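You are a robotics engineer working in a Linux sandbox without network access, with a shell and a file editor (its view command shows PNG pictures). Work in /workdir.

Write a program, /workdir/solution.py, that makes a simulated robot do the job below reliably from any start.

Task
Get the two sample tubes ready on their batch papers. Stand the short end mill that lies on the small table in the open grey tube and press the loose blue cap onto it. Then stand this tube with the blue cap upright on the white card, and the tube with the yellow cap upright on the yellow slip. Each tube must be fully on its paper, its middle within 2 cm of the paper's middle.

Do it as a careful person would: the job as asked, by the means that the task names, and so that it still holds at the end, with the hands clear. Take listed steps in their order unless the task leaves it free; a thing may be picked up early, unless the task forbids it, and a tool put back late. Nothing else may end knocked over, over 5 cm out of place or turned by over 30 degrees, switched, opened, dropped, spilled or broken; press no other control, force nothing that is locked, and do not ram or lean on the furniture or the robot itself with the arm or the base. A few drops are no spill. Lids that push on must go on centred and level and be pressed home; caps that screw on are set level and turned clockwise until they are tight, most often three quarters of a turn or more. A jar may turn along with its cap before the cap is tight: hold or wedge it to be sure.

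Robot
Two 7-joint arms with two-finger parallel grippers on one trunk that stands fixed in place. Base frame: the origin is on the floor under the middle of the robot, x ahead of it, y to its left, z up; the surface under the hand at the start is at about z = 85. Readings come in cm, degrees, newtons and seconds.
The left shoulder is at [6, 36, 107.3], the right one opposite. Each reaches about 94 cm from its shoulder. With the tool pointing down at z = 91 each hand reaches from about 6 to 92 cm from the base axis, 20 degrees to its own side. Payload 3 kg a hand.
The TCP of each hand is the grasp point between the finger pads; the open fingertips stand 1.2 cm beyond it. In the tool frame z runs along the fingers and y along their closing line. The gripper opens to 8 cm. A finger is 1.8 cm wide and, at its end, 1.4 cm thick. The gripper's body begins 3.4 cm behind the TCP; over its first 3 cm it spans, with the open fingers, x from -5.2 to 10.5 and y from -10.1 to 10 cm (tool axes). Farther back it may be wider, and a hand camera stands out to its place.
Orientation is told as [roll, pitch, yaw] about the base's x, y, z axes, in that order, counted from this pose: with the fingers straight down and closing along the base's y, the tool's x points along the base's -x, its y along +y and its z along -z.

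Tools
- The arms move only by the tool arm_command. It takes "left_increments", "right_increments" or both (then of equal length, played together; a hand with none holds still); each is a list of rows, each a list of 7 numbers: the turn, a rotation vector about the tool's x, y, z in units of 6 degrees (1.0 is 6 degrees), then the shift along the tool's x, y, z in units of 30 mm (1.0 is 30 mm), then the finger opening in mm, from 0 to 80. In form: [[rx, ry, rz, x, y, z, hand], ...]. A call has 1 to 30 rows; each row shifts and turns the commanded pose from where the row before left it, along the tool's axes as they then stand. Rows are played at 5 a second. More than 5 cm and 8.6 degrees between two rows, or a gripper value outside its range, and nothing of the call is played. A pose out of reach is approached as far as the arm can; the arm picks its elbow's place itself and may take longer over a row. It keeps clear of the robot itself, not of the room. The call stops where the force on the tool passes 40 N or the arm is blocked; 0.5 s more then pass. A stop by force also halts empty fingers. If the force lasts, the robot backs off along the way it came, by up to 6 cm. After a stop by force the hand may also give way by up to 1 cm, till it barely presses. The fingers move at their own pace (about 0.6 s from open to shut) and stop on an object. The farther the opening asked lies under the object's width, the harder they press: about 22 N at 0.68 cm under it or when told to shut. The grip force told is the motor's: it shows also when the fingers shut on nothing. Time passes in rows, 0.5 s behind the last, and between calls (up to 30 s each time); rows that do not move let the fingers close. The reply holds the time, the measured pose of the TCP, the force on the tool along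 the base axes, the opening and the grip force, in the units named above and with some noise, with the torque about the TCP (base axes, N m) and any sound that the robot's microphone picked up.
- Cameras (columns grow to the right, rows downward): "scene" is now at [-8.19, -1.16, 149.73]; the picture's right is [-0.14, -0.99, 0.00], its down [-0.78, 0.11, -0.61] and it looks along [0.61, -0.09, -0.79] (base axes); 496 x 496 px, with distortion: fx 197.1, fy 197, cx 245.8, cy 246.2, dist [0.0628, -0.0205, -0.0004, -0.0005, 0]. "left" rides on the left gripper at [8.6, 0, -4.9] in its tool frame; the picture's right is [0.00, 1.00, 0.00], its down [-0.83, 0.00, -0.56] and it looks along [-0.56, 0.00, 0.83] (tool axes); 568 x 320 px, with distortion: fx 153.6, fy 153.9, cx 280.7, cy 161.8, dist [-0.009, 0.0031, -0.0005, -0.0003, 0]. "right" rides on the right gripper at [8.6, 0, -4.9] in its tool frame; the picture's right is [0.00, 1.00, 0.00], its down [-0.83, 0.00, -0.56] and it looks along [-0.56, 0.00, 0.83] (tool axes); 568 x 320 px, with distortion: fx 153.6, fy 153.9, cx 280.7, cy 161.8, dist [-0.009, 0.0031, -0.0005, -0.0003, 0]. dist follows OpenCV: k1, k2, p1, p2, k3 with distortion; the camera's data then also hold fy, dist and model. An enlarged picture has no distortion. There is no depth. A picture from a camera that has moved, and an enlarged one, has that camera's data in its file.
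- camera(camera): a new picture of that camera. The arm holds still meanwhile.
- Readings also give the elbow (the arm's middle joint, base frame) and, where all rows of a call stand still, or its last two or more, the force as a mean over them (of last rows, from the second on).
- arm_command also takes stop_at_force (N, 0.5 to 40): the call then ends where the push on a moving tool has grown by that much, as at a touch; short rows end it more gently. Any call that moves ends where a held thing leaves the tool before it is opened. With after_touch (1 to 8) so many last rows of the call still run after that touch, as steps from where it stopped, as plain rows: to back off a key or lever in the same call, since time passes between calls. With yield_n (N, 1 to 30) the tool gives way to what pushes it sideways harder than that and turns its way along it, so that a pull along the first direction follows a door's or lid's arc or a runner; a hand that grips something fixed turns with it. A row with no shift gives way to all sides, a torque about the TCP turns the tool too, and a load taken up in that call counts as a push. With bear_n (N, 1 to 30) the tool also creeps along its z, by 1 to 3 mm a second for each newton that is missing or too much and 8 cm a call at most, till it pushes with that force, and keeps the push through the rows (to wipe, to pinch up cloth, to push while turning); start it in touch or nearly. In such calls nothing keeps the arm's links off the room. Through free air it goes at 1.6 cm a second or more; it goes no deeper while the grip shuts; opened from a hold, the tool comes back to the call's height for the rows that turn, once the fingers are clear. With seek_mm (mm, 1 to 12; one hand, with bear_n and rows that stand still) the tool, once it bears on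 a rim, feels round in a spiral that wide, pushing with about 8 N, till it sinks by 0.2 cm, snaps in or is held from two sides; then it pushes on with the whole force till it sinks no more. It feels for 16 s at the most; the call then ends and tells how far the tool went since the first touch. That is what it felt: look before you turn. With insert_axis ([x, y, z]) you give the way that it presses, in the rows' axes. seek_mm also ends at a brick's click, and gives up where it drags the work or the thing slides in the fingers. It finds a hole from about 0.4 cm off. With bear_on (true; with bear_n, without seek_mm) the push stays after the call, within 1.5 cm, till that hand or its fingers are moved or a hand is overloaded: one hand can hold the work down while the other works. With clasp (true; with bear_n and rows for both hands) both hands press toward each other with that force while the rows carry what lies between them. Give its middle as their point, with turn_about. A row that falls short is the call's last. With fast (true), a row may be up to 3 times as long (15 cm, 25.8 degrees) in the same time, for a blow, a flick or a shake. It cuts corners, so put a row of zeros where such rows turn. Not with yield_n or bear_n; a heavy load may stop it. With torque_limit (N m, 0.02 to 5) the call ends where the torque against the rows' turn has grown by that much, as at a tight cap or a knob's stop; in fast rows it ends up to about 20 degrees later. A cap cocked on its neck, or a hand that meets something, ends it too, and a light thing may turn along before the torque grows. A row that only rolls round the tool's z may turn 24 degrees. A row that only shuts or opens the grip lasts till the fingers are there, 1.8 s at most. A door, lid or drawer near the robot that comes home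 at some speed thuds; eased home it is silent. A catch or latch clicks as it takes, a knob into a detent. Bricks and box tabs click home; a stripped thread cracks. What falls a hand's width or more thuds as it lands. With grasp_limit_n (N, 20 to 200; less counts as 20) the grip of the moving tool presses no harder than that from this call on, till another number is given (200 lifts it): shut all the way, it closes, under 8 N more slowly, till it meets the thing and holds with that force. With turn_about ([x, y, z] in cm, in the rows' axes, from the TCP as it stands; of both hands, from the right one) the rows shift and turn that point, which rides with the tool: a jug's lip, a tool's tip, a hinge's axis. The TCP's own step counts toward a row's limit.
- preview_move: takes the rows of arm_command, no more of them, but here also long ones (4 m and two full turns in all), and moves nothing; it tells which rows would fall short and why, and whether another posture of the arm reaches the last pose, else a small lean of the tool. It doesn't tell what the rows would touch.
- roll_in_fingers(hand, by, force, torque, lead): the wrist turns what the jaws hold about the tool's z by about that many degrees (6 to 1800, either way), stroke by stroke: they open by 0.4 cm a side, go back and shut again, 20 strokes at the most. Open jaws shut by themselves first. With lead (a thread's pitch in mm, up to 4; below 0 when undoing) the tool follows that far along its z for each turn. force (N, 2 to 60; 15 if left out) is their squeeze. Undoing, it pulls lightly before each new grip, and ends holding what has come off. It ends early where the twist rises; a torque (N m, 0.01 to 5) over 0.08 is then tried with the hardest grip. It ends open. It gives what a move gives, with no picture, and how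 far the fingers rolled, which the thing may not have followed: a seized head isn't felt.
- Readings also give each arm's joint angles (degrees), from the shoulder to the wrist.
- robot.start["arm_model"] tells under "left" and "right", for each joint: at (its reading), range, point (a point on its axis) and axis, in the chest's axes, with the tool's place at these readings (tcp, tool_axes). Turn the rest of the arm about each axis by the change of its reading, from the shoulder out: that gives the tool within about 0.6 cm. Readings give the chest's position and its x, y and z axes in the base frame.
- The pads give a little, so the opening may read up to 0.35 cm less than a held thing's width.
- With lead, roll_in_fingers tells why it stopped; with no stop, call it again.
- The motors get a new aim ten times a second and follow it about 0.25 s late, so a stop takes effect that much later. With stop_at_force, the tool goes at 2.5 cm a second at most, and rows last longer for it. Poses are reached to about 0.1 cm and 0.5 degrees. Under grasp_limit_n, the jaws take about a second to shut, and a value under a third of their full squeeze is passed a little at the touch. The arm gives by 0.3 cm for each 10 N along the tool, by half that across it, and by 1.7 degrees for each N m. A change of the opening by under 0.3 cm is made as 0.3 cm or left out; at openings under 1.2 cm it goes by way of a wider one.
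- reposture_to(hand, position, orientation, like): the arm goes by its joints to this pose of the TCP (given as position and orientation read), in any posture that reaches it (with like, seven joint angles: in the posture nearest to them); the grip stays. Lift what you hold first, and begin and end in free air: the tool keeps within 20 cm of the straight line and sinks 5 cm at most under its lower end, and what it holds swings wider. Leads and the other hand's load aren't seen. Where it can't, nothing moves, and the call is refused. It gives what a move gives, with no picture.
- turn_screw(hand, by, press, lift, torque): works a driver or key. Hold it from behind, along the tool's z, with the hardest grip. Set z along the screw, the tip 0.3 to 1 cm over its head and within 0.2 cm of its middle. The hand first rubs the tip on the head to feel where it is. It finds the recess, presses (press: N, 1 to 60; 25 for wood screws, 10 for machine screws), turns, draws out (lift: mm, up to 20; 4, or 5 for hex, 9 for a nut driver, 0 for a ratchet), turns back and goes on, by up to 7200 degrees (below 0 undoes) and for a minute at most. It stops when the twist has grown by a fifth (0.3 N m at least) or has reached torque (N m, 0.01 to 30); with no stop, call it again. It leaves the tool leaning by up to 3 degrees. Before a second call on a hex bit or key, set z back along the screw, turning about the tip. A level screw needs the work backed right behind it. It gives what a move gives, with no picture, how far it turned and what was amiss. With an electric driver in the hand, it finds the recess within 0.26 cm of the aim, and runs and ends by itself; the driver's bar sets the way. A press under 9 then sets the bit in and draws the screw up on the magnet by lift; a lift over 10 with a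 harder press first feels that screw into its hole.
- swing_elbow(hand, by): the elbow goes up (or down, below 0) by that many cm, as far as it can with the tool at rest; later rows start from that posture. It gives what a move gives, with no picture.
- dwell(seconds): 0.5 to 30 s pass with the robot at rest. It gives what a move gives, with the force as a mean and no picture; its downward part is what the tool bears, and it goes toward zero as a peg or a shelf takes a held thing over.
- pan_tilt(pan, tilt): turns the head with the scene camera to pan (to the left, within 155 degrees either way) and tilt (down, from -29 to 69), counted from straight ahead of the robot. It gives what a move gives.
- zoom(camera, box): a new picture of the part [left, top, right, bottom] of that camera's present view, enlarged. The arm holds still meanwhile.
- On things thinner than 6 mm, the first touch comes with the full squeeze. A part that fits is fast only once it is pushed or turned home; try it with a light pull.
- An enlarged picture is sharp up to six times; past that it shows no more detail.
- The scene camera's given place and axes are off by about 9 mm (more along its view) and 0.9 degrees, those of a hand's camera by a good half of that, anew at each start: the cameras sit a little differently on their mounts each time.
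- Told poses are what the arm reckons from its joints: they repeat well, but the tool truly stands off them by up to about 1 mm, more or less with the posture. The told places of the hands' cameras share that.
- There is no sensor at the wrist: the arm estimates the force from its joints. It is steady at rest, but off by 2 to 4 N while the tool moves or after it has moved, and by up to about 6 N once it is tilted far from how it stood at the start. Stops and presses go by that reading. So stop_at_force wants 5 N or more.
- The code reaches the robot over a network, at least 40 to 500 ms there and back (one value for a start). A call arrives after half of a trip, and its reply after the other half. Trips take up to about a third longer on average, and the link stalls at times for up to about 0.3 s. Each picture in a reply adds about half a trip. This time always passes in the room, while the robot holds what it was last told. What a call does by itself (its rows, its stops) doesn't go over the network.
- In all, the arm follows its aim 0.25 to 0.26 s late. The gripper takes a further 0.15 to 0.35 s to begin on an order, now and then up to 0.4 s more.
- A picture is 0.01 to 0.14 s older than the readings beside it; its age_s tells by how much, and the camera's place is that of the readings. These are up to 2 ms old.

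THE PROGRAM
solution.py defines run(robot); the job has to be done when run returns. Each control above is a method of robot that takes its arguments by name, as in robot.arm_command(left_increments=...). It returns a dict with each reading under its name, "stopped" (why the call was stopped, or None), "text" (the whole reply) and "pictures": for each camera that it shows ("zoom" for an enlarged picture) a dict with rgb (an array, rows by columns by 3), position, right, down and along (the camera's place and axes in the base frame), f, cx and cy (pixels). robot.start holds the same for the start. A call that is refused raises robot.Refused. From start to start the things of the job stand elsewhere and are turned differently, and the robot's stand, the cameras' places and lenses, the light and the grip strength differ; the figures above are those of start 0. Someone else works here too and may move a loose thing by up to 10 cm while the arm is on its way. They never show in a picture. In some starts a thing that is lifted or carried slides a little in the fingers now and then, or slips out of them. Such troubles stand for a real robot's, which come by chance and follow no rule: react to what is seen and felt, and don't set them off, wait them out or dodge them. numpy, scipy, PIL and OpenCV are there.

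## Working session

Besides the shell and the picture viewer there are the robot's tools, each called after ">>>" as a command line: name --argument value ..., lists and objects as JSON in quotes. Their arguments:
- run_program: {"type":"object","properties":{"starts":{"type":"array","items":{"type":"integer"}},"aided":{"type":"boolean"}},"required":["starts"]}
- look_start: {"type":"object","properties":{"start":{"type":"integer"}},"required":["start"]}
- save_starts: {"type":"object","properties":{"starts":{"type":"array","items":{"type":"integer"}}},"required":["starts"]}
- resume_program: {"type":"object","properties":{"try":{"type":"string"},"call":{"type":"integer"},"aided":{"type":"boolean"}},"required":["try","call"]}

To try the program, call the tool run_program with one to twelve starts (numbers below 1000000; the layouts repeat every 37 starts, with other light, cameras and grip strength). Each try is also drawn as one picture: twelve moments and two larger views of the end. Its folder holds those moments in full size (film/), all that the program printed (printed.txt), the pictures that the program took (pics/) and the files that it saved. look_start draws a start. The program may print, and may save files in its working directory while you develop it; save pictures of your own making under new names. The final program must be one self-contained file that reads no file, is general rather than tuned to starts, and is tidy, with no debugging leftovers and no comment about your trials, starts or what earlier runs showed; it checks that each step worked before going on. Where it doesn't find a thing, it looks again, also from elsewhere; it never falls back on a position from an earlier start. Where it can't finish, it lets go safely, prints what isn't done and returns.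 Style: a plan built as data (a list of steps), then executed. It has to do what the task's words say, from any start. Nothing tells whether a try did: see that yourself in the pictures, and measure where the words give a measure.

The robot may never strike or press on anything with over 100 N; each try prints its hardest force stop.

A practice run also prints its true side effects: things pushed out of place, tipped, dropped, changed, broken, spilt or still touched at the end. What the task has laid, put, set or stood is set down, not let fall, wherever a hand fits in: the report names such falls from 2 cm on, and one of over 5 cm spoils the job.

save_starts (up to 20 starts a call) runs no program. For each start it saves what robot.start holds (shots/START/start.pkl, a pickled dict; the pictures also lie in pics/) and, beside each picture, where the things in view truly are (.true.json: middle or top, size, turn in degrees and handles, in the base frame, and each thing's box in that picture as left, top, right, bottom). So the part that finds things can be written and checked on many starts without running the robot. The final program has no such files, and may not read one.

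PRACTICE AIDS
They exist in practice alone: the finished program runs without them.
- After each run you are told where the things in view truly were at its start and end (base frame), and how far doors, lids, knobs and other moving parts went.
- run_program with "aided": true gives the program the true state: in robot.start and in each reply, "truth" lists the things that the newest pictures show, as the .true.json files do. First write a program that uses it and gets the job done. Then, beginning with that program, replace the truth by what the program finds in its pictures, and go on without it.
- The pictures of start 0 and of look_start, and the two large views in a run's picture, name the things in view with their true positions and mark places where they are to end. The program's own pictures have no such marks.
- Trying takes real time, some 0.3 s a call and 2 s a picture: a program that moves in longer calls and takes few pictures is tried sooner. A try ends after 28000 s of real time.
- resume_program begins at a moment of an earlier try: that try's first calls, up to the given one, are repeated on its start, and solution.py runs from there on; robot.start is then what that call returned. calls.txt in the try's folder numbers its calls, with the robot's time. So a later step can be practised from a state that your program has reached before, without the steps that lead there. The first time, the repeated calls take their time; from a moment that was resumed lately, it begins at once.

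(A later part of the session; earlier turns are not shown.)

>>> run_program --starts '[370,371,372,373,374,375,376,377,378,379,380,381]'

```text
start 370: the program ran to its end; ended at 370 s after 252 calls; force stops 0; side effects: none; picture: runs/029_start370/film.png
truly, at the start (base frame, cm): short sample mill middle [56.5, 7.0, 85.5], turned 90.0 degrees; tube top [58.2, 11.5, 85.4], turned 72.0 degrees; short tool tube middle [58.2, 11.5, 89.7], turned 72.0 degrees; batch card middle [68.0, -24.0, 85.0], turned 90.0 degrees; short tool tube middle [39.5, 19.4, 89.7], turned 55.0 degrees; spent batch slip middle [66.0, 20.0, 85.0], its own corners [[69.8, 13.7, 85.0], [69.8, 26.3, 85.0], [62.2, 26.3, 85.0], [62.2, 13.6, 85.0]], 100% lying open; tube cap middle [39.5, 19.4, 94.0], turned 55.0 degrees; rubber stamp middle [50.0, -27.0, 88.9], turned 90.0 degrees; tube cap middle [54.0, -14.0, 85.7], turned 90.0 degrees; ink pad middle [33.0, -22.0, 85.8], turned 90.0 degrees; sample cup middle [30.0, 0.0, 88.0], turned 90.0 degrees
truly, at the end (base frame, cm): short sample mill middle [68.1, -23.9, 89.9], turned -17.0 degrees; tube top [68.1, -24.0, 85.4], turned 72.0 degrees; short tool tube middle [68.1, -24.0, 89.7], turned 72.0 degrees; batch card middle [68.0, -24.0, 85.0], turned 90.0 degrees; short tool tube middle [65.9, 19.9, 89.7], turned 56.0 degrees; spent batch slip middle [66.0, 20.0, 85.0], its own corners [[69.8, 13.6, 85.0], [69.8, 26.3, 85.0], [62.2, 26.3, 85.0], [62.2, 13.6, 85.0]], 100% lying open; tube cap middle [65.9, 19.9, 94.0], turned 56.0 degrees; rubber stamp middle [50.0, -27.0, 88.9], turned 90.0 degrees; tube cap middle [68.1, -24.0, 94.1], turned 45.0 degrees; ink pad middle [33.0, -22.0, 85.8], turned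 90.0 degrees
all steps done

start 371: the program ran to its end; ended at 369 s after 260 calls; force stops 0; side effects: none; picture: runs/029_start371/film.png
truly, at the start (base frame, cm): short sample mill middle [56.5, -3.0, 85.5], turned 90.0 degrees; tube top [57.5, -17.6, 85.4], turned -2.0 degrees; short tool tube middle [57.5, -17.6, 89.7], turned -2.0 degrees; batch card middle [68.0, -34.0, 85.0], turned 90.0 degrees; short tool tube middle [38.4, 16.5, 89.7], turned -109.0 degrees; spent batch slip middle [66.0, 10.0, 85.0], its own corners [[69.8, 3.7, 85.0], [69.8, 16.3, 85.0], [62.2, 16.3, 85.0], [62.2, 3.6, 85.0]], 100% lying open; tube cap middle [38.4, 16.5, 94.0], turned -109.0 degrees; rubber stamp middle [50.0, -37.0, 88.9], turned 90.0 degrees; sample cup middle [30.0, -10.0, 88.0], turned 90.0 degrees; emergency stop middle [64.7, -72.0, 113.0], slid to -0.0 (shut 0.0, open 0.8); tube cap middle [54.0, -24.0, 85.7], turned 90.0 degrees; ink pad middle [33.0, -32.0, 85.8], turned 90.0 degrees
truly, at the end (base frame, cm): short sample mill middle [68.0, -34.0, 89.9], turned -14.0 degrees; tube top [68.1, -34.0, 85.4], turned -2.0 degrees; short tool tube middle [68.1, -34.0, 89.7], turned -2.0 degrees; batch card middle [68.0, -34.0, 85.0], turned 90.0 degrees; short tool tube middle [65.9, 10.2, 89.7], turned -115.0 degrees; spent batch slip middle [66.0, 10.0, 85.0], its own corners [[69.8, 3.7, 85.0], [69.8, 16.4, 85.0], [62.2, 16.3, 85.0], [62.2, 3.6, 85.0]], 100% lying open; tube cap middle [65.9, 10.2, 94.0], turned -115.0 degrees; rubber stamp middle [50.0, -37.0, 88.9], turned 90.0 degrees; tube cap middle [68.1, -34.0, 94.1], turned 30.0 degrees; ink pad middle [33.0, -32.0, 85.8], turned 90.0 degrees
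truly, parts that move: emergency stop slides from 0 (shut) to 8 (open) mm: -0 at the start, -0 to -0 on the way, -0 at the end
all steps done

start 372: the program ran to its end; ended at 575 s after 380 calls; force stops 0; side effects: none; picture: runs/029_start372/film.png
truly, at the start (base frame, cm): short sample mill middle [56.4, 7.0, 85.5], turned 90.0 degrees; tube top [37.0, -5.4, 85.4], turned -84.0 degrees; short tool tube middle [37.0, -5.4, 89.7], turned -84.0 degrees; batch card middle [68.0, -24.0, 85.0], turned 90.0 degrees; short tool tube middle [52.8, -0.1, 89.7], turned 177.0 degrees; spent batch slip middle [66.0, 20.0, 85.0], its own corners [[69.8, 13.7, 85.0], [69.8, 26.4, 85.0], [62.2, 26.4, 85.0], [62.2, 13.7, 85.0]], 100% lying open; rubber stamp middle [50.0, -27.0, 88.9], turned 90.0 degrees; tube cap middle [52.8, -0.1, 94.0], turned 177.0 degrees; ink pad middle [33.0, -22.0, 85.8], turned 90.0 degrees; tube cap middle [54.0, -14.0, 85.7], turned 90.0 degrees; sample cup middle [30.0, 0.0, 88.0], turned 90.0 degrees; bottle cap middle [36.0, -68.0, 98.0], turned 90.0 degrees
truly, at the end (base frame, cm): short sample mill middle [68.1, -24.0, 89.9], turned -151.0 degrees; tube top [68.1, -24.0, 85.4], turned -85.0 degrees; short tool tube middle [68.1, -24.0, 89.7], turned -85.0 degrees; batch card middle [68.0, -24.0, 85.0], turned 90.0 degrees; short tool tube middle [66.2, 19.9, 89.7], turned 177.0 degrees; spent batch slip middle [66.0, 20.0, 85.0], its own corners [[69.8, 13.7, 85.0], [69.8, 26.4, 85.0], [62.2, 26.4, 85.0], [62.2, 13.7, 85.0]], 100% lying open; tube cap middle [66.2, 19.9, 94.0], turned 177.0 degrees; rubber stamp middle [50.0, -27.0, 88.9], turned 90.0 degrees; tube cap middle [68.1, -24.0, 94.1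], turned 133.0 degrees; ink pad middle [33.0, -22.0, 85.8], turned 90.0 degrees
setback: stopped in row 12 (left hand): the held thing left the tool; the commanded pose is now the measured one
setback: stopped in row 12 (left hand): the held thing left the tool; the commanded pose is now the measured one
all steps done

start 373: the program ran to its end; ended at 335 s after 230 calls; force stops 0; side effects: none; picture: runs/029_start373/film.png
truly, at the start (base frame, cm): short sample mill middle [53.5, -7.0, 85.5], turned -90.0 degrees; tube top [62.2, 15.3, 85.4], turned -100.0 degrees; short tool tube middle [62.2, 15.3, 89.7], turned -100.0 degrees; batch card middle [42.0, 24.0, 85.0], turned -90.0 degrees; short tool tube middle [72.2, -17.8, 89.7], turned -88.0 degrees; spent batch slip middle [44.0, -20.0, 85.0], its own corners [[40.2, -13.7, 85.0], [40.2, -26.4, 85.0], [47.8, -26.4, 85.0], [47.8, -13.7, 85.0]], 100% lying open; tube cap middle [72.2, -17.8, 94.0], turned -88.0 degrees; rubber stamp middle [60.0, 27.0, 88.9], turned -90.0 degrees; tube cap middle [56.0, 14.0, 85.7], turned -90.0 degrees; ink pad middle [77.0, 22.0, 85.8], turned -90.0 degrees; sample cup middle [80.0, 0.0, 88.0], turned -90.0 degrees; emergency stop middle [45.3, 62.0, 113.0], slid to -0.0 (shut 0.0, open 0.8)
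truly, at the end (base frame, cm): short sample mill middle [41.6, 24.1, 89.9], turned 160.0 degrees; tube top [42.1, 24.1, 85.4], turned -95.0 degrees; short tool tube middle [42.1, 24.1, 89.7], turned -95.0 degrees; batch card middle [42.0, 24.0, 85.0], turned -90.0 degrees; short tool tube middle [44.0, -20.1, 89.7], turned -89.0 degrees; spent batch slip middle [43.9, -20.0, 85.0], its own corners [[40.1, -13.6, 85.0], [40.1, -26.3, 85.0], [47.7, -26.3, 85.0], [47.7, -13.6, 85.0]], 100% lying open; tube cap middle [44.0, -20.1, 94.0], turned -89.0 degrees; tube cap middle [42.1, 24.1, 94.1], turned -90.0 degrees; rubber stamp middle [60.0, 27.0, 88.9], turned -90.0 degrees; emergency stop middle [45.3, 62.0, 113.0], slid to -0.0 (shut 0.0, open 0.8); ink pad middle [77.0, 22.0, 85.8], turned -90.0 degrees; park key middle [47.7, 66.0, 105.0], slid to -0.0 (shut 0.0, open 0.4)
truly, parts that move: emergency stop slides from 0 (shut) to 8 (open) mm: -0 at the start, -0 to -0 on the way, -0 at the end; park key slides from 0 (shut) to 4 (open) mm: -0 at the start, -0 to -0 on the way, -0 at the end; clamp switch turns from 0 (shut) to 60 (open) degrees: 0 at the start, 0 to 0 on the way, 0 at the end
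all steps done

start 374: the program ran to its end; ended at 263 s after 196 calls; force stops 0; side effects: none; picture: runs/029_start374/film.png
truly, at the start (base frame, cm): short sample mill middle [53.5, -7.0, 85.5], turned -90.0 degrees; tube top [35.1, 19.7, 85.4], turned 2.0 degrees; short tool tube middle [35.1, 19.7, 89.7], turned 2.0 degrees; batch card middle [42.0, 24.0, 85.0], turned -90.0 degrees; short tool tube middle [49.7, -30.4, 89.7], turned 153.0 degrees; spent batch slip middle [44.0, -20.0, 85.0], its own corners [[40.2, -13.7, 85.0], [40.2, -26.4, 85.0], [47.8, -26.4, 85.0], [47.8, -13.7, 85.0]], 100% lying open; rubber stamp middle [60.0, 27.0, 88.9], turned -90.0 degrees; tube cap middle [49.7, -30.4, 94.0], turned 153.0 degrees; emergency stop middle [45.3, 62.0, 113.0], slid to -0.0 (shut 0.0, open 0.8); tube cap middle [56.0, 14.0, 85.7], turned -90.0 degrees; park key middle [47.7, 66.0, 105.0], slid to -0.0 (shut 0.0, open 0.4); ink pad middle [77.0, 22.0, 85.8], turned -90.0 degrees; clamp switch middle [47.4, 66.5, 95.0], turned to 0.0 degrees (shut 0.0, open 60.0); sample cup middle [80.0, 0.0, 88.0], turned -90.0 degrees; reference key middle [47.7, 72.5, 105.0], slid to -0.0 (shut 0.0, open 0.4); bottle cap middle [74.0, 68.0, 98.0], turned -90.0 degrees
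truly, at the end (base frame, cm): short sample mill middle [42.0, 24.1, 89.9], turned -161.0 degrees; tube top [42.0, 24.0, 85.4], turned 2.0 degrees; short tool tube middle [42.0, 24.0, 89.7], turned 2.0 degrees; batch card middle [42.0, 24.0, 85.0], turned -90.0 degrees; short tool tube middle [44.1, -20.0, 89.7], turned 152.0 degrees; spent batch slip middle [44.0, -20.0, 85.0], its own corners [[40.2, -13.7, 85.0], [40.2, -26.3, 85.0], [47.8, -26.4, 85.0], [47.8, -13.7, 85.0]], 100% lying open; tube cap middle [44.1, -20.0, 94.0], turned 152.0 degrees; tube cap middle [42.0, 24.0, 94.1], turned -74.0 degrees; rubber stamp middle [60.0, 27.0, 88.9], turned -90.0 degrees; emergency stop middle [45.3, 62.0, 113.0], slid to -0.0 (shut 0.0, open 0.8); ink pad middle [77.0, 22.0, 85.8], turned -90.0 degrees; park key middle [47.7, 66.0, 105.0], slid to -0.0 (shut 0.0, open 0.4)
truly, parts that move: emergency stop slides from 0 (shut) to 8 (open) mm: -0 at the start, -0 to -0 on the way, -0 at the end; park key slides from 0 (shut) to 4 (open) mm: -0 at the start, -0 to -0 on the way, -0 at the end; clamp switch turns from 0 (shut) to 60 (open) degrees: 0 at the start, 0 to 0 on the way, 0 at the end; reference key slides from 0 (shut) to 4 (open) mm: -0 at the start, -0 to -0 on the way, -0 at the end
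all steps done

start 375: the program ran to its end; ended at 303 s after 204 calls; force stops 0; side effects: none; picture: runs/029_start375/film.png
truly, at the start (base frame, cm): short sample mill middle [66.4, 7.0, 85.5], turned 90.0 degrees; tube top [53.2, 8.9, 85.4], turned 174.0 degrees; short tool tube middle [53.2, 8.9, 89.7], turned 174.0 degrees; batch card middle [78.0, -24.0, 85.0], turned 90.0 degrees; short tool tube middle [58.0, 2.6, 89.7], turned -75.0 degrees; spent batch slip middle [76.0, 20.0, 85.0], its own corners [[79.8, 13.7, 85.0], [79.8, 26.4, 85.0], [72.2, 26.4, 85.0], [72.2, 13.7, 85.0]], 100% lying open; rubber stamp middle [60.0, -27.0, 88.9], turned 90.0 degrees; tube cap middle [64.0, -14.0, 85.7], turned 90.0 degrees; tube cap middle [58.0, 2.6, 94.0], turned -75.0 degrees; ink pad middle [43.0, -22.0, 85.8], turned 90.0 degrees; sample cup middle [40.0, 0.0, 88.0], turned 90.0 degrees
truly, at the end (base frame, cm): short sample mill middle [77.8, -24.0, 89.9], turned 3.0 degrees; tube top [77.9, -24.1, 85.4], turned 174.0 degrees; short tool tube middle [77.9, -24.1, 89.7], turned 174.0 degrees; batch card middle [78.0, -24.0, 85.0], turned 90.0 degrees; short tool tube middle [76.1, 20.1, 89.7], turned -76.0 degrees; spent batch slip middle [76.0, 20.0, 85.0], its own corners [[79.8, 13.7, 85.0], [79.8, 26.4, 85.0], [72.2, 26.4, 85.0], [72.2, 13.7, 85.0]], 100% lying open; rubber stamp middle [60.0, -27.0, 88.9], turned 90.0 degrees; tube cap middle [76.1, 20.1, 94.0], turned -76.0 degrees; tube cap middle [77.9, -24.1, 94.1], turned 150.0 degrees; ink pad middle [43.0, -22.0, 85.8], turned 90.0 degrees; sample cup middle [40.0, 0.0, 88.0], turned 90.0 degrees
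all steps done

start 376: the program ran to its end; ended at 810 s after 513 calls; force stops 0; side effects: none; picture: runs/029_start376/film.png
truly, at the start (base frame, cm): short sample mill middle [66.5, 2.0, 85.5], turned 90.0 degrees; tube top [51.5, -12.9, 85.4], turned -173.0 degrees; short tool tube middle [51.5, -12.9, 89.7], turned -173.0 degrees; batch card middle [78.0, -29.0, 85.0], turned 90.0 degrees; short tool tube middle [61.5, 24.0, 89.7], turned 169.0 degrees; spent batch slip middle [76.0, 15.0, 85.0], its own corners [[79.8, 8.7, 85.0], [79.8, 21.3, 85.0], [72.2, 21.3, 85.0], [72.2, 8.6, 85.0]], 100% lying open; tube cap middle [61.5, 24.0, 94.0], turned 169.0 degrees; rubber stamp middle [60.0, -32.0, 88.9], turned 90.0 degrees; ink pad middle [43.0, -27.0, 85.8], turned 90.0 degrees; tube cap middle [64.0, -19.0, 85.7], turned 90.0 degrees; sample cup middle [40.0, -5.0, 88.0], turned 90.0 degrees
truly, at the end (base frame, cm): short sample mill middle [78.0, -29.0, 89.9], turned -64.0 degrees; tube top [78.0, -29.0, 85.4], turned -173.0 degrees; short tool tube middle [78.0, -29.0, 89.7], turned -173.0 degrees; batch card middle [78.0, -29.0, 85.0], turned 90.0 degrees; short tool tube middle [76.0, 15.1, 89.7], turned 167.0 degrees; spent batch slip middle [76.1, 15.0, 85.0], its own corners [[79.9, 8.6, 85.0], [79.8, 21.3, 85.0], [72.2, 21.3, 85.0], [72.3, 8.6, 85.0]], 100% lying open; rubber stamp middle [60.0, -32.0, 88.9], turned 90.0 degrees; tube cap middle [76.0, 15.1, 94.0], turned 167.0 degrees; tube cap middle [78.0, -29.0, 94.1], turned 34.0 degrees; ink pad middle [43.0, -27.0, 85.8], turned 90.0 degrees; sample cup middle [40.0, -5.0, 88.0], turned 90.0 degrees
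truly, parts that move: emergency stop slides from 0 (shut) to 8 (open) mm: -0 at the start, -0 to -0 on the way, -0 at the end
setback: stopped in row 12 (right hand): the held thing left the tool; the commanded pose is now the measured one
setback: stopped in row 7 (right hand): the held thing left the tool; the commanded pose is now the measured one
setback: stopped in row 4 (left hand): the held thing left the tool; the commanded pose is now the measured one
setback: the cap did not go over the rim
all steps done

start 377: the program ran to its end; ended at 323 s after 247 calls; force stops 0; side effects: none; picture: runs/029_start377/film.png
truly, at the start (base frame, cm): short sample mill middle [66.5, 7.0, 85.5], turned 90.0 degrees; tube top [71.7, 3.3, 85.4], turned -130.0 degrees; short tool tube middle [71.7, 3.3, 89.7], turned -130.0 degrees; batch card middle [78.0, -24.0, 85.0], turned 90.0 degrees; short tool tube middle [75.8, 32.8, 89.7], turned -161.0 degrees; spent batch slip middle [76.0, 20.0, 85.0], its own corners [[79.8, 13.7, 85.0], [79.8, 26.3, 85.0], [72.2, 26.3, 85.0], [72.2, 13.6, 85.0]], 100% lying open; rubber stamp middle [60.0, -27.0, 88.9], turned 90.0 degrees; ink pad middle [43.0, -22.0, 85.8], turned 90.0 degrees; tube cap middle [64.0, -14.0, 85.7], turned 90.0 degrees; tube cap middle [75.8, 32.8, 94.0], turned -161.0 degrees; sample cup middle [40.0, 0.0, 88.0], turned 90.0 degrees
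truly, at the end (base frame, cm): short sample mill middle [77.8, -24.0, 89.9], turned 22.0 degrees; tube top [77.9, -24.0, 85.4], turned -130.0 degrees; short tool tube middle [77.9, -24.0, 89.7], turned -130.0 degrees; batch card middle [78.0, -24.0, 85.0], turned 90.0 degrees; short tool tube middle [76.0, 20.1, 89.7], turned -162.0 degrees; spent batch slip middle [76.0, 20.0, 85.0], its own corners [[79.8, 13.6, 85.0], [79.8, 26.3, 85.0], [72.2, 26.3, 85.0], [72.2, 13.6, 85.0]], 100% lying open; rubber stamp middle [60.0, -27.0, 88.9], turned 90.0 degrees; tube cap middle [76.0, 20.1, 94.0], turned -162.0 degrees; tube cap middle [77.9, -24.0, 94.1], turned 31.0 degrees; ink pad middle [43.0, -22.0, 85.8], turned 90.0 degrees; sample cup middle [40.0, 0.0, 88.0], turned 90.0 degrees
all steps done

start 378: the program ran to its end; ended at 396 s after 294 calls; force stops 0; side effects: none; picture: runs/029_start378/film.png
truly, at the start (base frame, cm): short sample mill middle [56.4, 7.0, 85.5], turned 90.0 degrees; tube top [61.0, -12.9, 85.4], turned -121.0 degrees; short tool tube middle [61.0, -12.9, 89.7], turned -121.0 degrees; batch card middle [68.0, -24.0, 85.0], turned 90.0 degrees; short tool tube middle [43.2, 15.4, 89.7], turned -80.0 degrees; spent batch slip middle [66.0, 20.0, 85.0], its own corners [[69.8, 13.7, 85.0], [69.8, 26.4, 85.0], [62.2, 26.4, 85.0], [62.2, 13.7, 85.0]], 100% lying open; tube cap middle [43.2, 15.4, 94.0], turned -80.0 degrees; rubber stamp middle [50.0, -27.0, 88.9], turned 90.0 degrees; tube cap middle [54.0, -14.0, 85.7], turned 90.0 degrees; ink pad middle [33.0, -22.0, 85.8], turned 90.0 degrees; bath concentrate bottle middle [36.0, -68.0, 91.7], turned 90.0 degrees
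truly, at the end (base frame, cm): short sample mill middle [68.1, -24.1, 89.9], turned -44.0 degrees; tube top [68.1, -24.0, 85.4], turned -120.0 degrees; short tool tube middle [68.1, -24.0, 89.7], turned -120.0 degrees; batch card middle [68.0, -24.0, 85.0], turned 90.0 degrees; short tool tube middle [65.9, 20.0, 89.7], turned -80.0 degrees; spent batch slip middle [66.0, 20.0, 85.0], its own corners [[69.8, 13.7, 85.0], [69.8, 26.4, 85.0], [62.2, 26.4, 85.0], [62.2, 13.7, 85.0]], 100% lying open; tube cap middle [65.9, 20.0, 94.0], turned -80.0 degrees; rubber stamp middle [50.0, -27.0, 88.9], turned 90.0 degrees; tube cap middle [68.1, -24.0, 94.1], turned 34.0 degrees; ink pad middle [33.0, -22.0, 85.8], turned 90.0 degrees
truly, parts that move: clamp switch turns from 0 (shut) to 60 (open) degrees: 0 at the start, 0 to 0 on the way, 0 at the end
setback: stopped in row 6 (left hand): the held thing left the tool; the commanded pose is now the measured one
all steps done

start 379: the program ran to its end; ended at 303 s after 234 calls; force stops 0; side effects: none; picture: runs/029_start379/film.png
truly, at the start (base frame, cm): short sample mill middle [53.5, -7.0, 85.5], turned -90.0 degrees; tube top [44.9, -4.3, 85.4], turned 84.0 degrees; short tool tube middle [44.9, -4.3, 89.7], turned 84.0 degrees; batch card middle [42.0, 24.0, 85.0], turned -90.0 degrees; short tool tube middle [69.2, -1.7, 89.7], turned 20.0 degrees; spent batch slip middle [44.0, -20.0, 85.0], its own corners [[40.2, -13.7, 85.0], [40.2, -26.4, 85.0], [47.8, -26.4, 85.0], [47.8, -13.7, 85.0]], 100% lying open; tube cap middle [56.0, 14.0, 85.7], turned -90.0 degrees; rubber stamp middle [60.0, 27.0, 88.9], turned -90.0 degrees; tube cap middle [69.2, -1.7, 94.0],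 turned 20.0 degrees; ink pad middle [77.0, 22.0, 85.8], turned -90.0 degrees; sample cup middle [80.0, 0.0, 88.0], turned -90.0 degrees
truly, at the end (base frame, cm): short sample mill middle [42.0, 23.9, 89.9], turned 163.0 degrees; tube top [41.9, 23.9, 85.4], turned 84.0 degrees; short tool tube middle [41.9, 23.9, 89.7], turned 84.0 degrees; batch card middle [42.0, 24.0, 85.0], turned -90.0 degrees; short tool tube middle [43.9, -20.1, 89.7], turned 20.0 degrees; spent batch slip middle [44.0, -20.0, 85.0], its own corners [[40.2, -13.7, 85.0], [40.2, -26.4, 85.0], [47.8, -26.4, 85.0], [47.8, -13.7, 85.0]], 100% lying open; tube cap middle [43.9, -20.1, 94.0], turned 20.0 degrees; tube cap middle [41.9, 23.9, 94.1], turned -89.0 degrees; rubber stamp middle [60.0, 27.0, 88.9], turned -90.0 degrees; emergency stop middle [45.3, 62.0, 113.0], slid to -0.0 (shut 0.0, open 0.8); ink pad middle [77.0, 22.0, 85.8], turned -90.0 degrees; park key middle [47.7, 66.0, 105.0], slid to -0.0 (shut 0.0, open 0.4)
truly, parts that move: emergency stop slides from 0 (shut) to 8 (open) mm: -0 at the start, -0 to -0 on the way, -0 at the end; park key slides from 0 (shut) to 4 (open) mm: -0 at the start, -0 to -0 on the way, -0 at the end; clamp switch turns from 0 (shut) to 60 (open) degrees: 0 at the start, 0 to 0 on the way, 0 at the end; reference key slides from 0 (shut) to 4 (open) mm: -0 at the start, -0 to -0 on the way, -0 at the end
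all steps done

start 380: the program ran to its end; ended at 449 s after 338 calls; force stops 0; side effects: none; picture: runs/029_start380/film.png
truly, at the start (base frame, cm): short sample mill middle [61.4, 7.0, 85.5], turned 90.0 degrees; tube top [80.4, -3.3, 85.4], turned 113.0 degrees; short tool tube middle [80.4, -3.3, 89.7], turned 113.0 degrees; batch card middle [73.0, -24.0, 85.0], turned 90.0 degrees; short tool tube middle [52.8, 7.3, 89.7], turned 177.0 degrees; spent batch slip middle [71.0, 20.0, 85.0], its own corners [[74.8, 13.7, 85.0], [74.8, 26.4, 85.0], [67.2, 26.4, 85.0], [67.2, 13.7, 85.0]], 100% lying open; tube cap middle [52.8, 7.3, 94.0], turned 177.0 degrees; rubber stamp middle [55.0, -27.0, 88.9], turned 90.0 degrees; tube cap middle [59.0, -14.0, 85.7], turned 90.0 degrees; ink pad middle [38.0, -22.0, 85.8], turned 90.0 degrees; sample cup middle [35.0, 0.0, 88.0], turned 90.0 degrees
truly, at the end (base frame, cm): short sample mill middle [73.1, -24.1, 89.9], turned 152.0 degrees; tube top [73.0, -24.0, 85.4], turned 113.0 degrees; short tool tube middle [73.0, -24.0, 89.7], turned 113.0 degrees; batch card middle [73.0, -24.0, 85.0], turned 90.0 degrees; short tool tube middle [71.0, 20.0, 89.7], turned 176.0 degrees; spent batch slip middle [71.0, 20.0, 85.0], its own corners [[74.8, 13.7, 85.0], [74.8, 26.4, 85.0], [67.2, 26.4, 85.0], [67.2, 13.7, 85.0]], 100% lying open; tube cap middle [71.0, 20.0, 94.0], turned 176.0 degrees; rubber stamp middle [55.0, -27.0, 88.9], turned 90.0 degrees; tube cap middle [73.0, -24.0, 94.1], turned 180.0 degrees; ink pad middle [38.0, -22.0, 85.8], turned 90.0 degrees
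setback: the fingers did not close on the mill
all steps done

start 381: the program ran to its end; ended at 477 s after 316 calls; force stops 0; side effects: none; picture: runs/029_start381/film.png
truly, at the start (base frame, cm): short sample mill middle [61.4, 7.0, 85.5], turned 90.0 degrees; tube top [81.2, -13.1, 85.4], turned 38.0 degrees; short tool tube middle [81.2, -13.1, 89.7], turned 38.0 degrees; batch card middle [73.0, -24.0, 85.0], turned 90.0 degrees; short tool tube middle [41.1, 11.0, 89.7], turned -177.0 degrees; spent batch slip middle [71.0, 20.0, 85.0], its own corners [[74.8, 13.7, 85.0], [74.8, 26.4, 85.0], [67.2, 26.4, 85.0], [67.2, 13.7, 85.0]], 100% lying open; tube cap middle [41.1, 11.0, 94.0], turned -177.0 degrees; rubber stamp middle [55.0, -27.0, 88.9], turned 90.0 degrees; tube cap middle [59.0, -14.0, 85.7], turned 90.0 degrees; ink pad middle [38.0, -22.0, 85.8], turned 90.0 degrees; sample cup middle [35.0, 0.0, 88.0], turned 90.0 degrees; bottle cap middle [41.0, -68.0, 98.0], turned 90.0 degrees
truly, at the end (base frame, cm): short sample mill middle [73.2, -24.0, 89.9], turned 29.0 degrees; tube top [73.0, -24.0, 85.4], turned 34.0 degrees; short tool tube middle [73.0, -24.0, 89.7], turned 34.0 degrees; batch card middle [73.0, -24.0, 85.0], turned 90.0 degrees; short tool tube middle [70.9, 19.9, 89.7], turned -178.0 degrees; spent batch slip middle [71.0, 20.0, 85.0], its own corners [[74.8, 13.7, 85.0], [74.8, 26.4, 85.0], [67.2, 26.4, 85.0], [67.2, 13.7, 85.0]], 100% lying open; tube cap middle [70.9, 19.9, 94.0], turned -178.0 degrees; tube cap middle [73.0, -24.0, 94.1], turned 27.0 degrees; rubber stamp middle [55.0, -27.0, 88.9], turned 90.0 degrees; ink pad middle [38.0, -22.0, 85.8], turned 90.0 degrees
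setback: stopped in row 11 (left hand): the held thing left the tool; the commanded pose is now the measured one
all steps done
```

View /workdir/runs/029_start376/film.png

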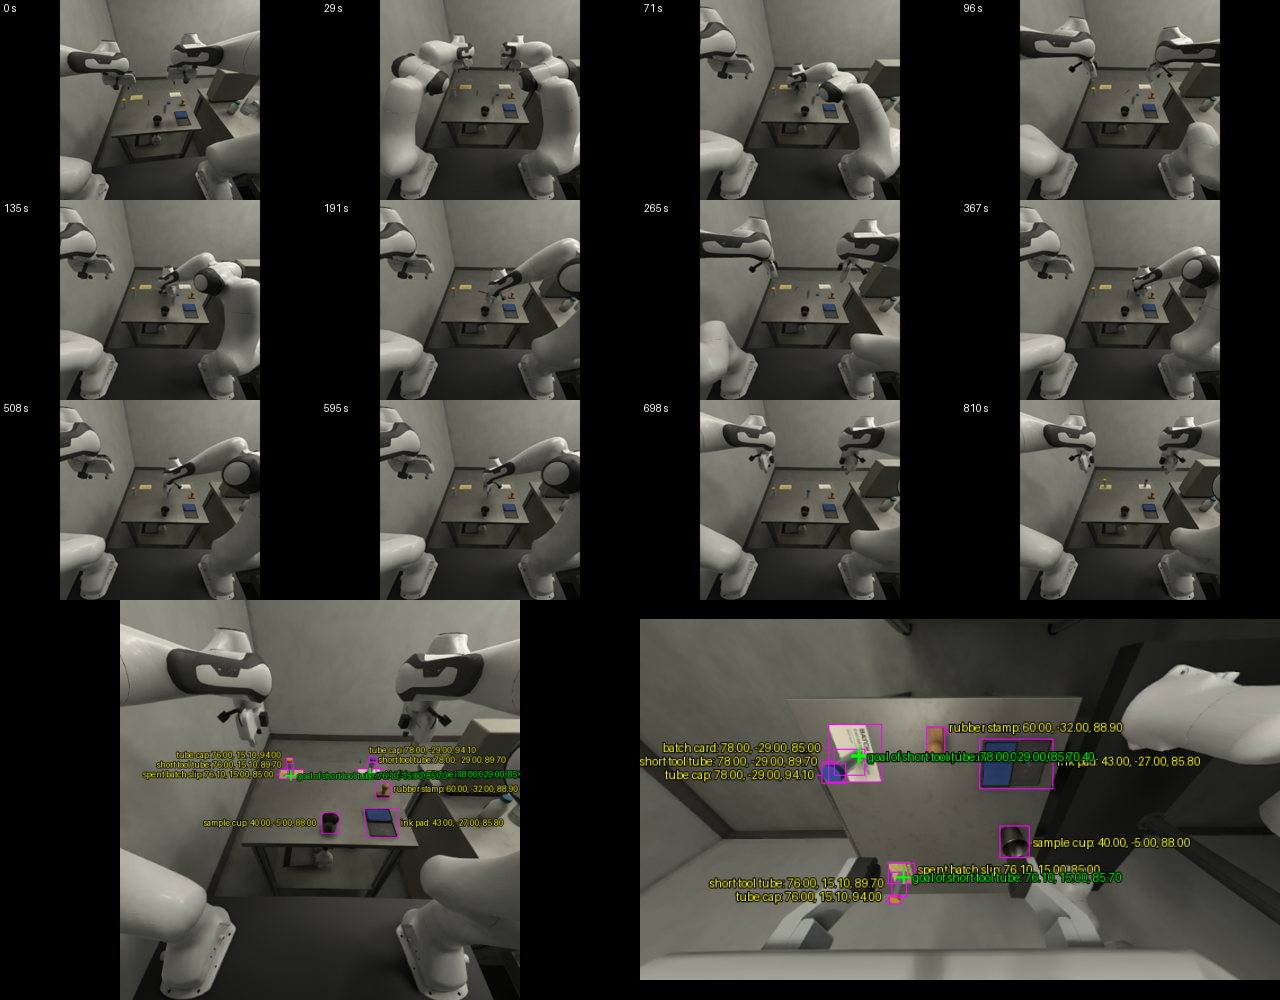

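```bash
cd /workdir; ls runs/029_start376; cat runs/029_start376/printed.txt; head -5 runs/029_start376/calls.txt | cut -c1-250; grep -c . runs/029_start376/calls.txt; grep -il -E "leant|blocked" runs/029_*/calls.txt
```

```text
calls.txt
film
film.png
pics
printed.txt
solution.py
setback: stopped in row 12 (right hand): the held thing left the tool; the commanded pose is now the measured one
setback: stopped in row 7 (right hand): the held thing left the tool; the commanded pose is now the measured one
setback: stopped in row 4 (left hand): the held thing left the tool; the commanded pose is now the measured one
setback: the cap did not go over the rim
all steps done
1 1.2 s pan_tilt
2 1.4 s camera
3 3.5 s arm_command
4 5.2 s arm_command
5 7.1 s arm_command
513
```

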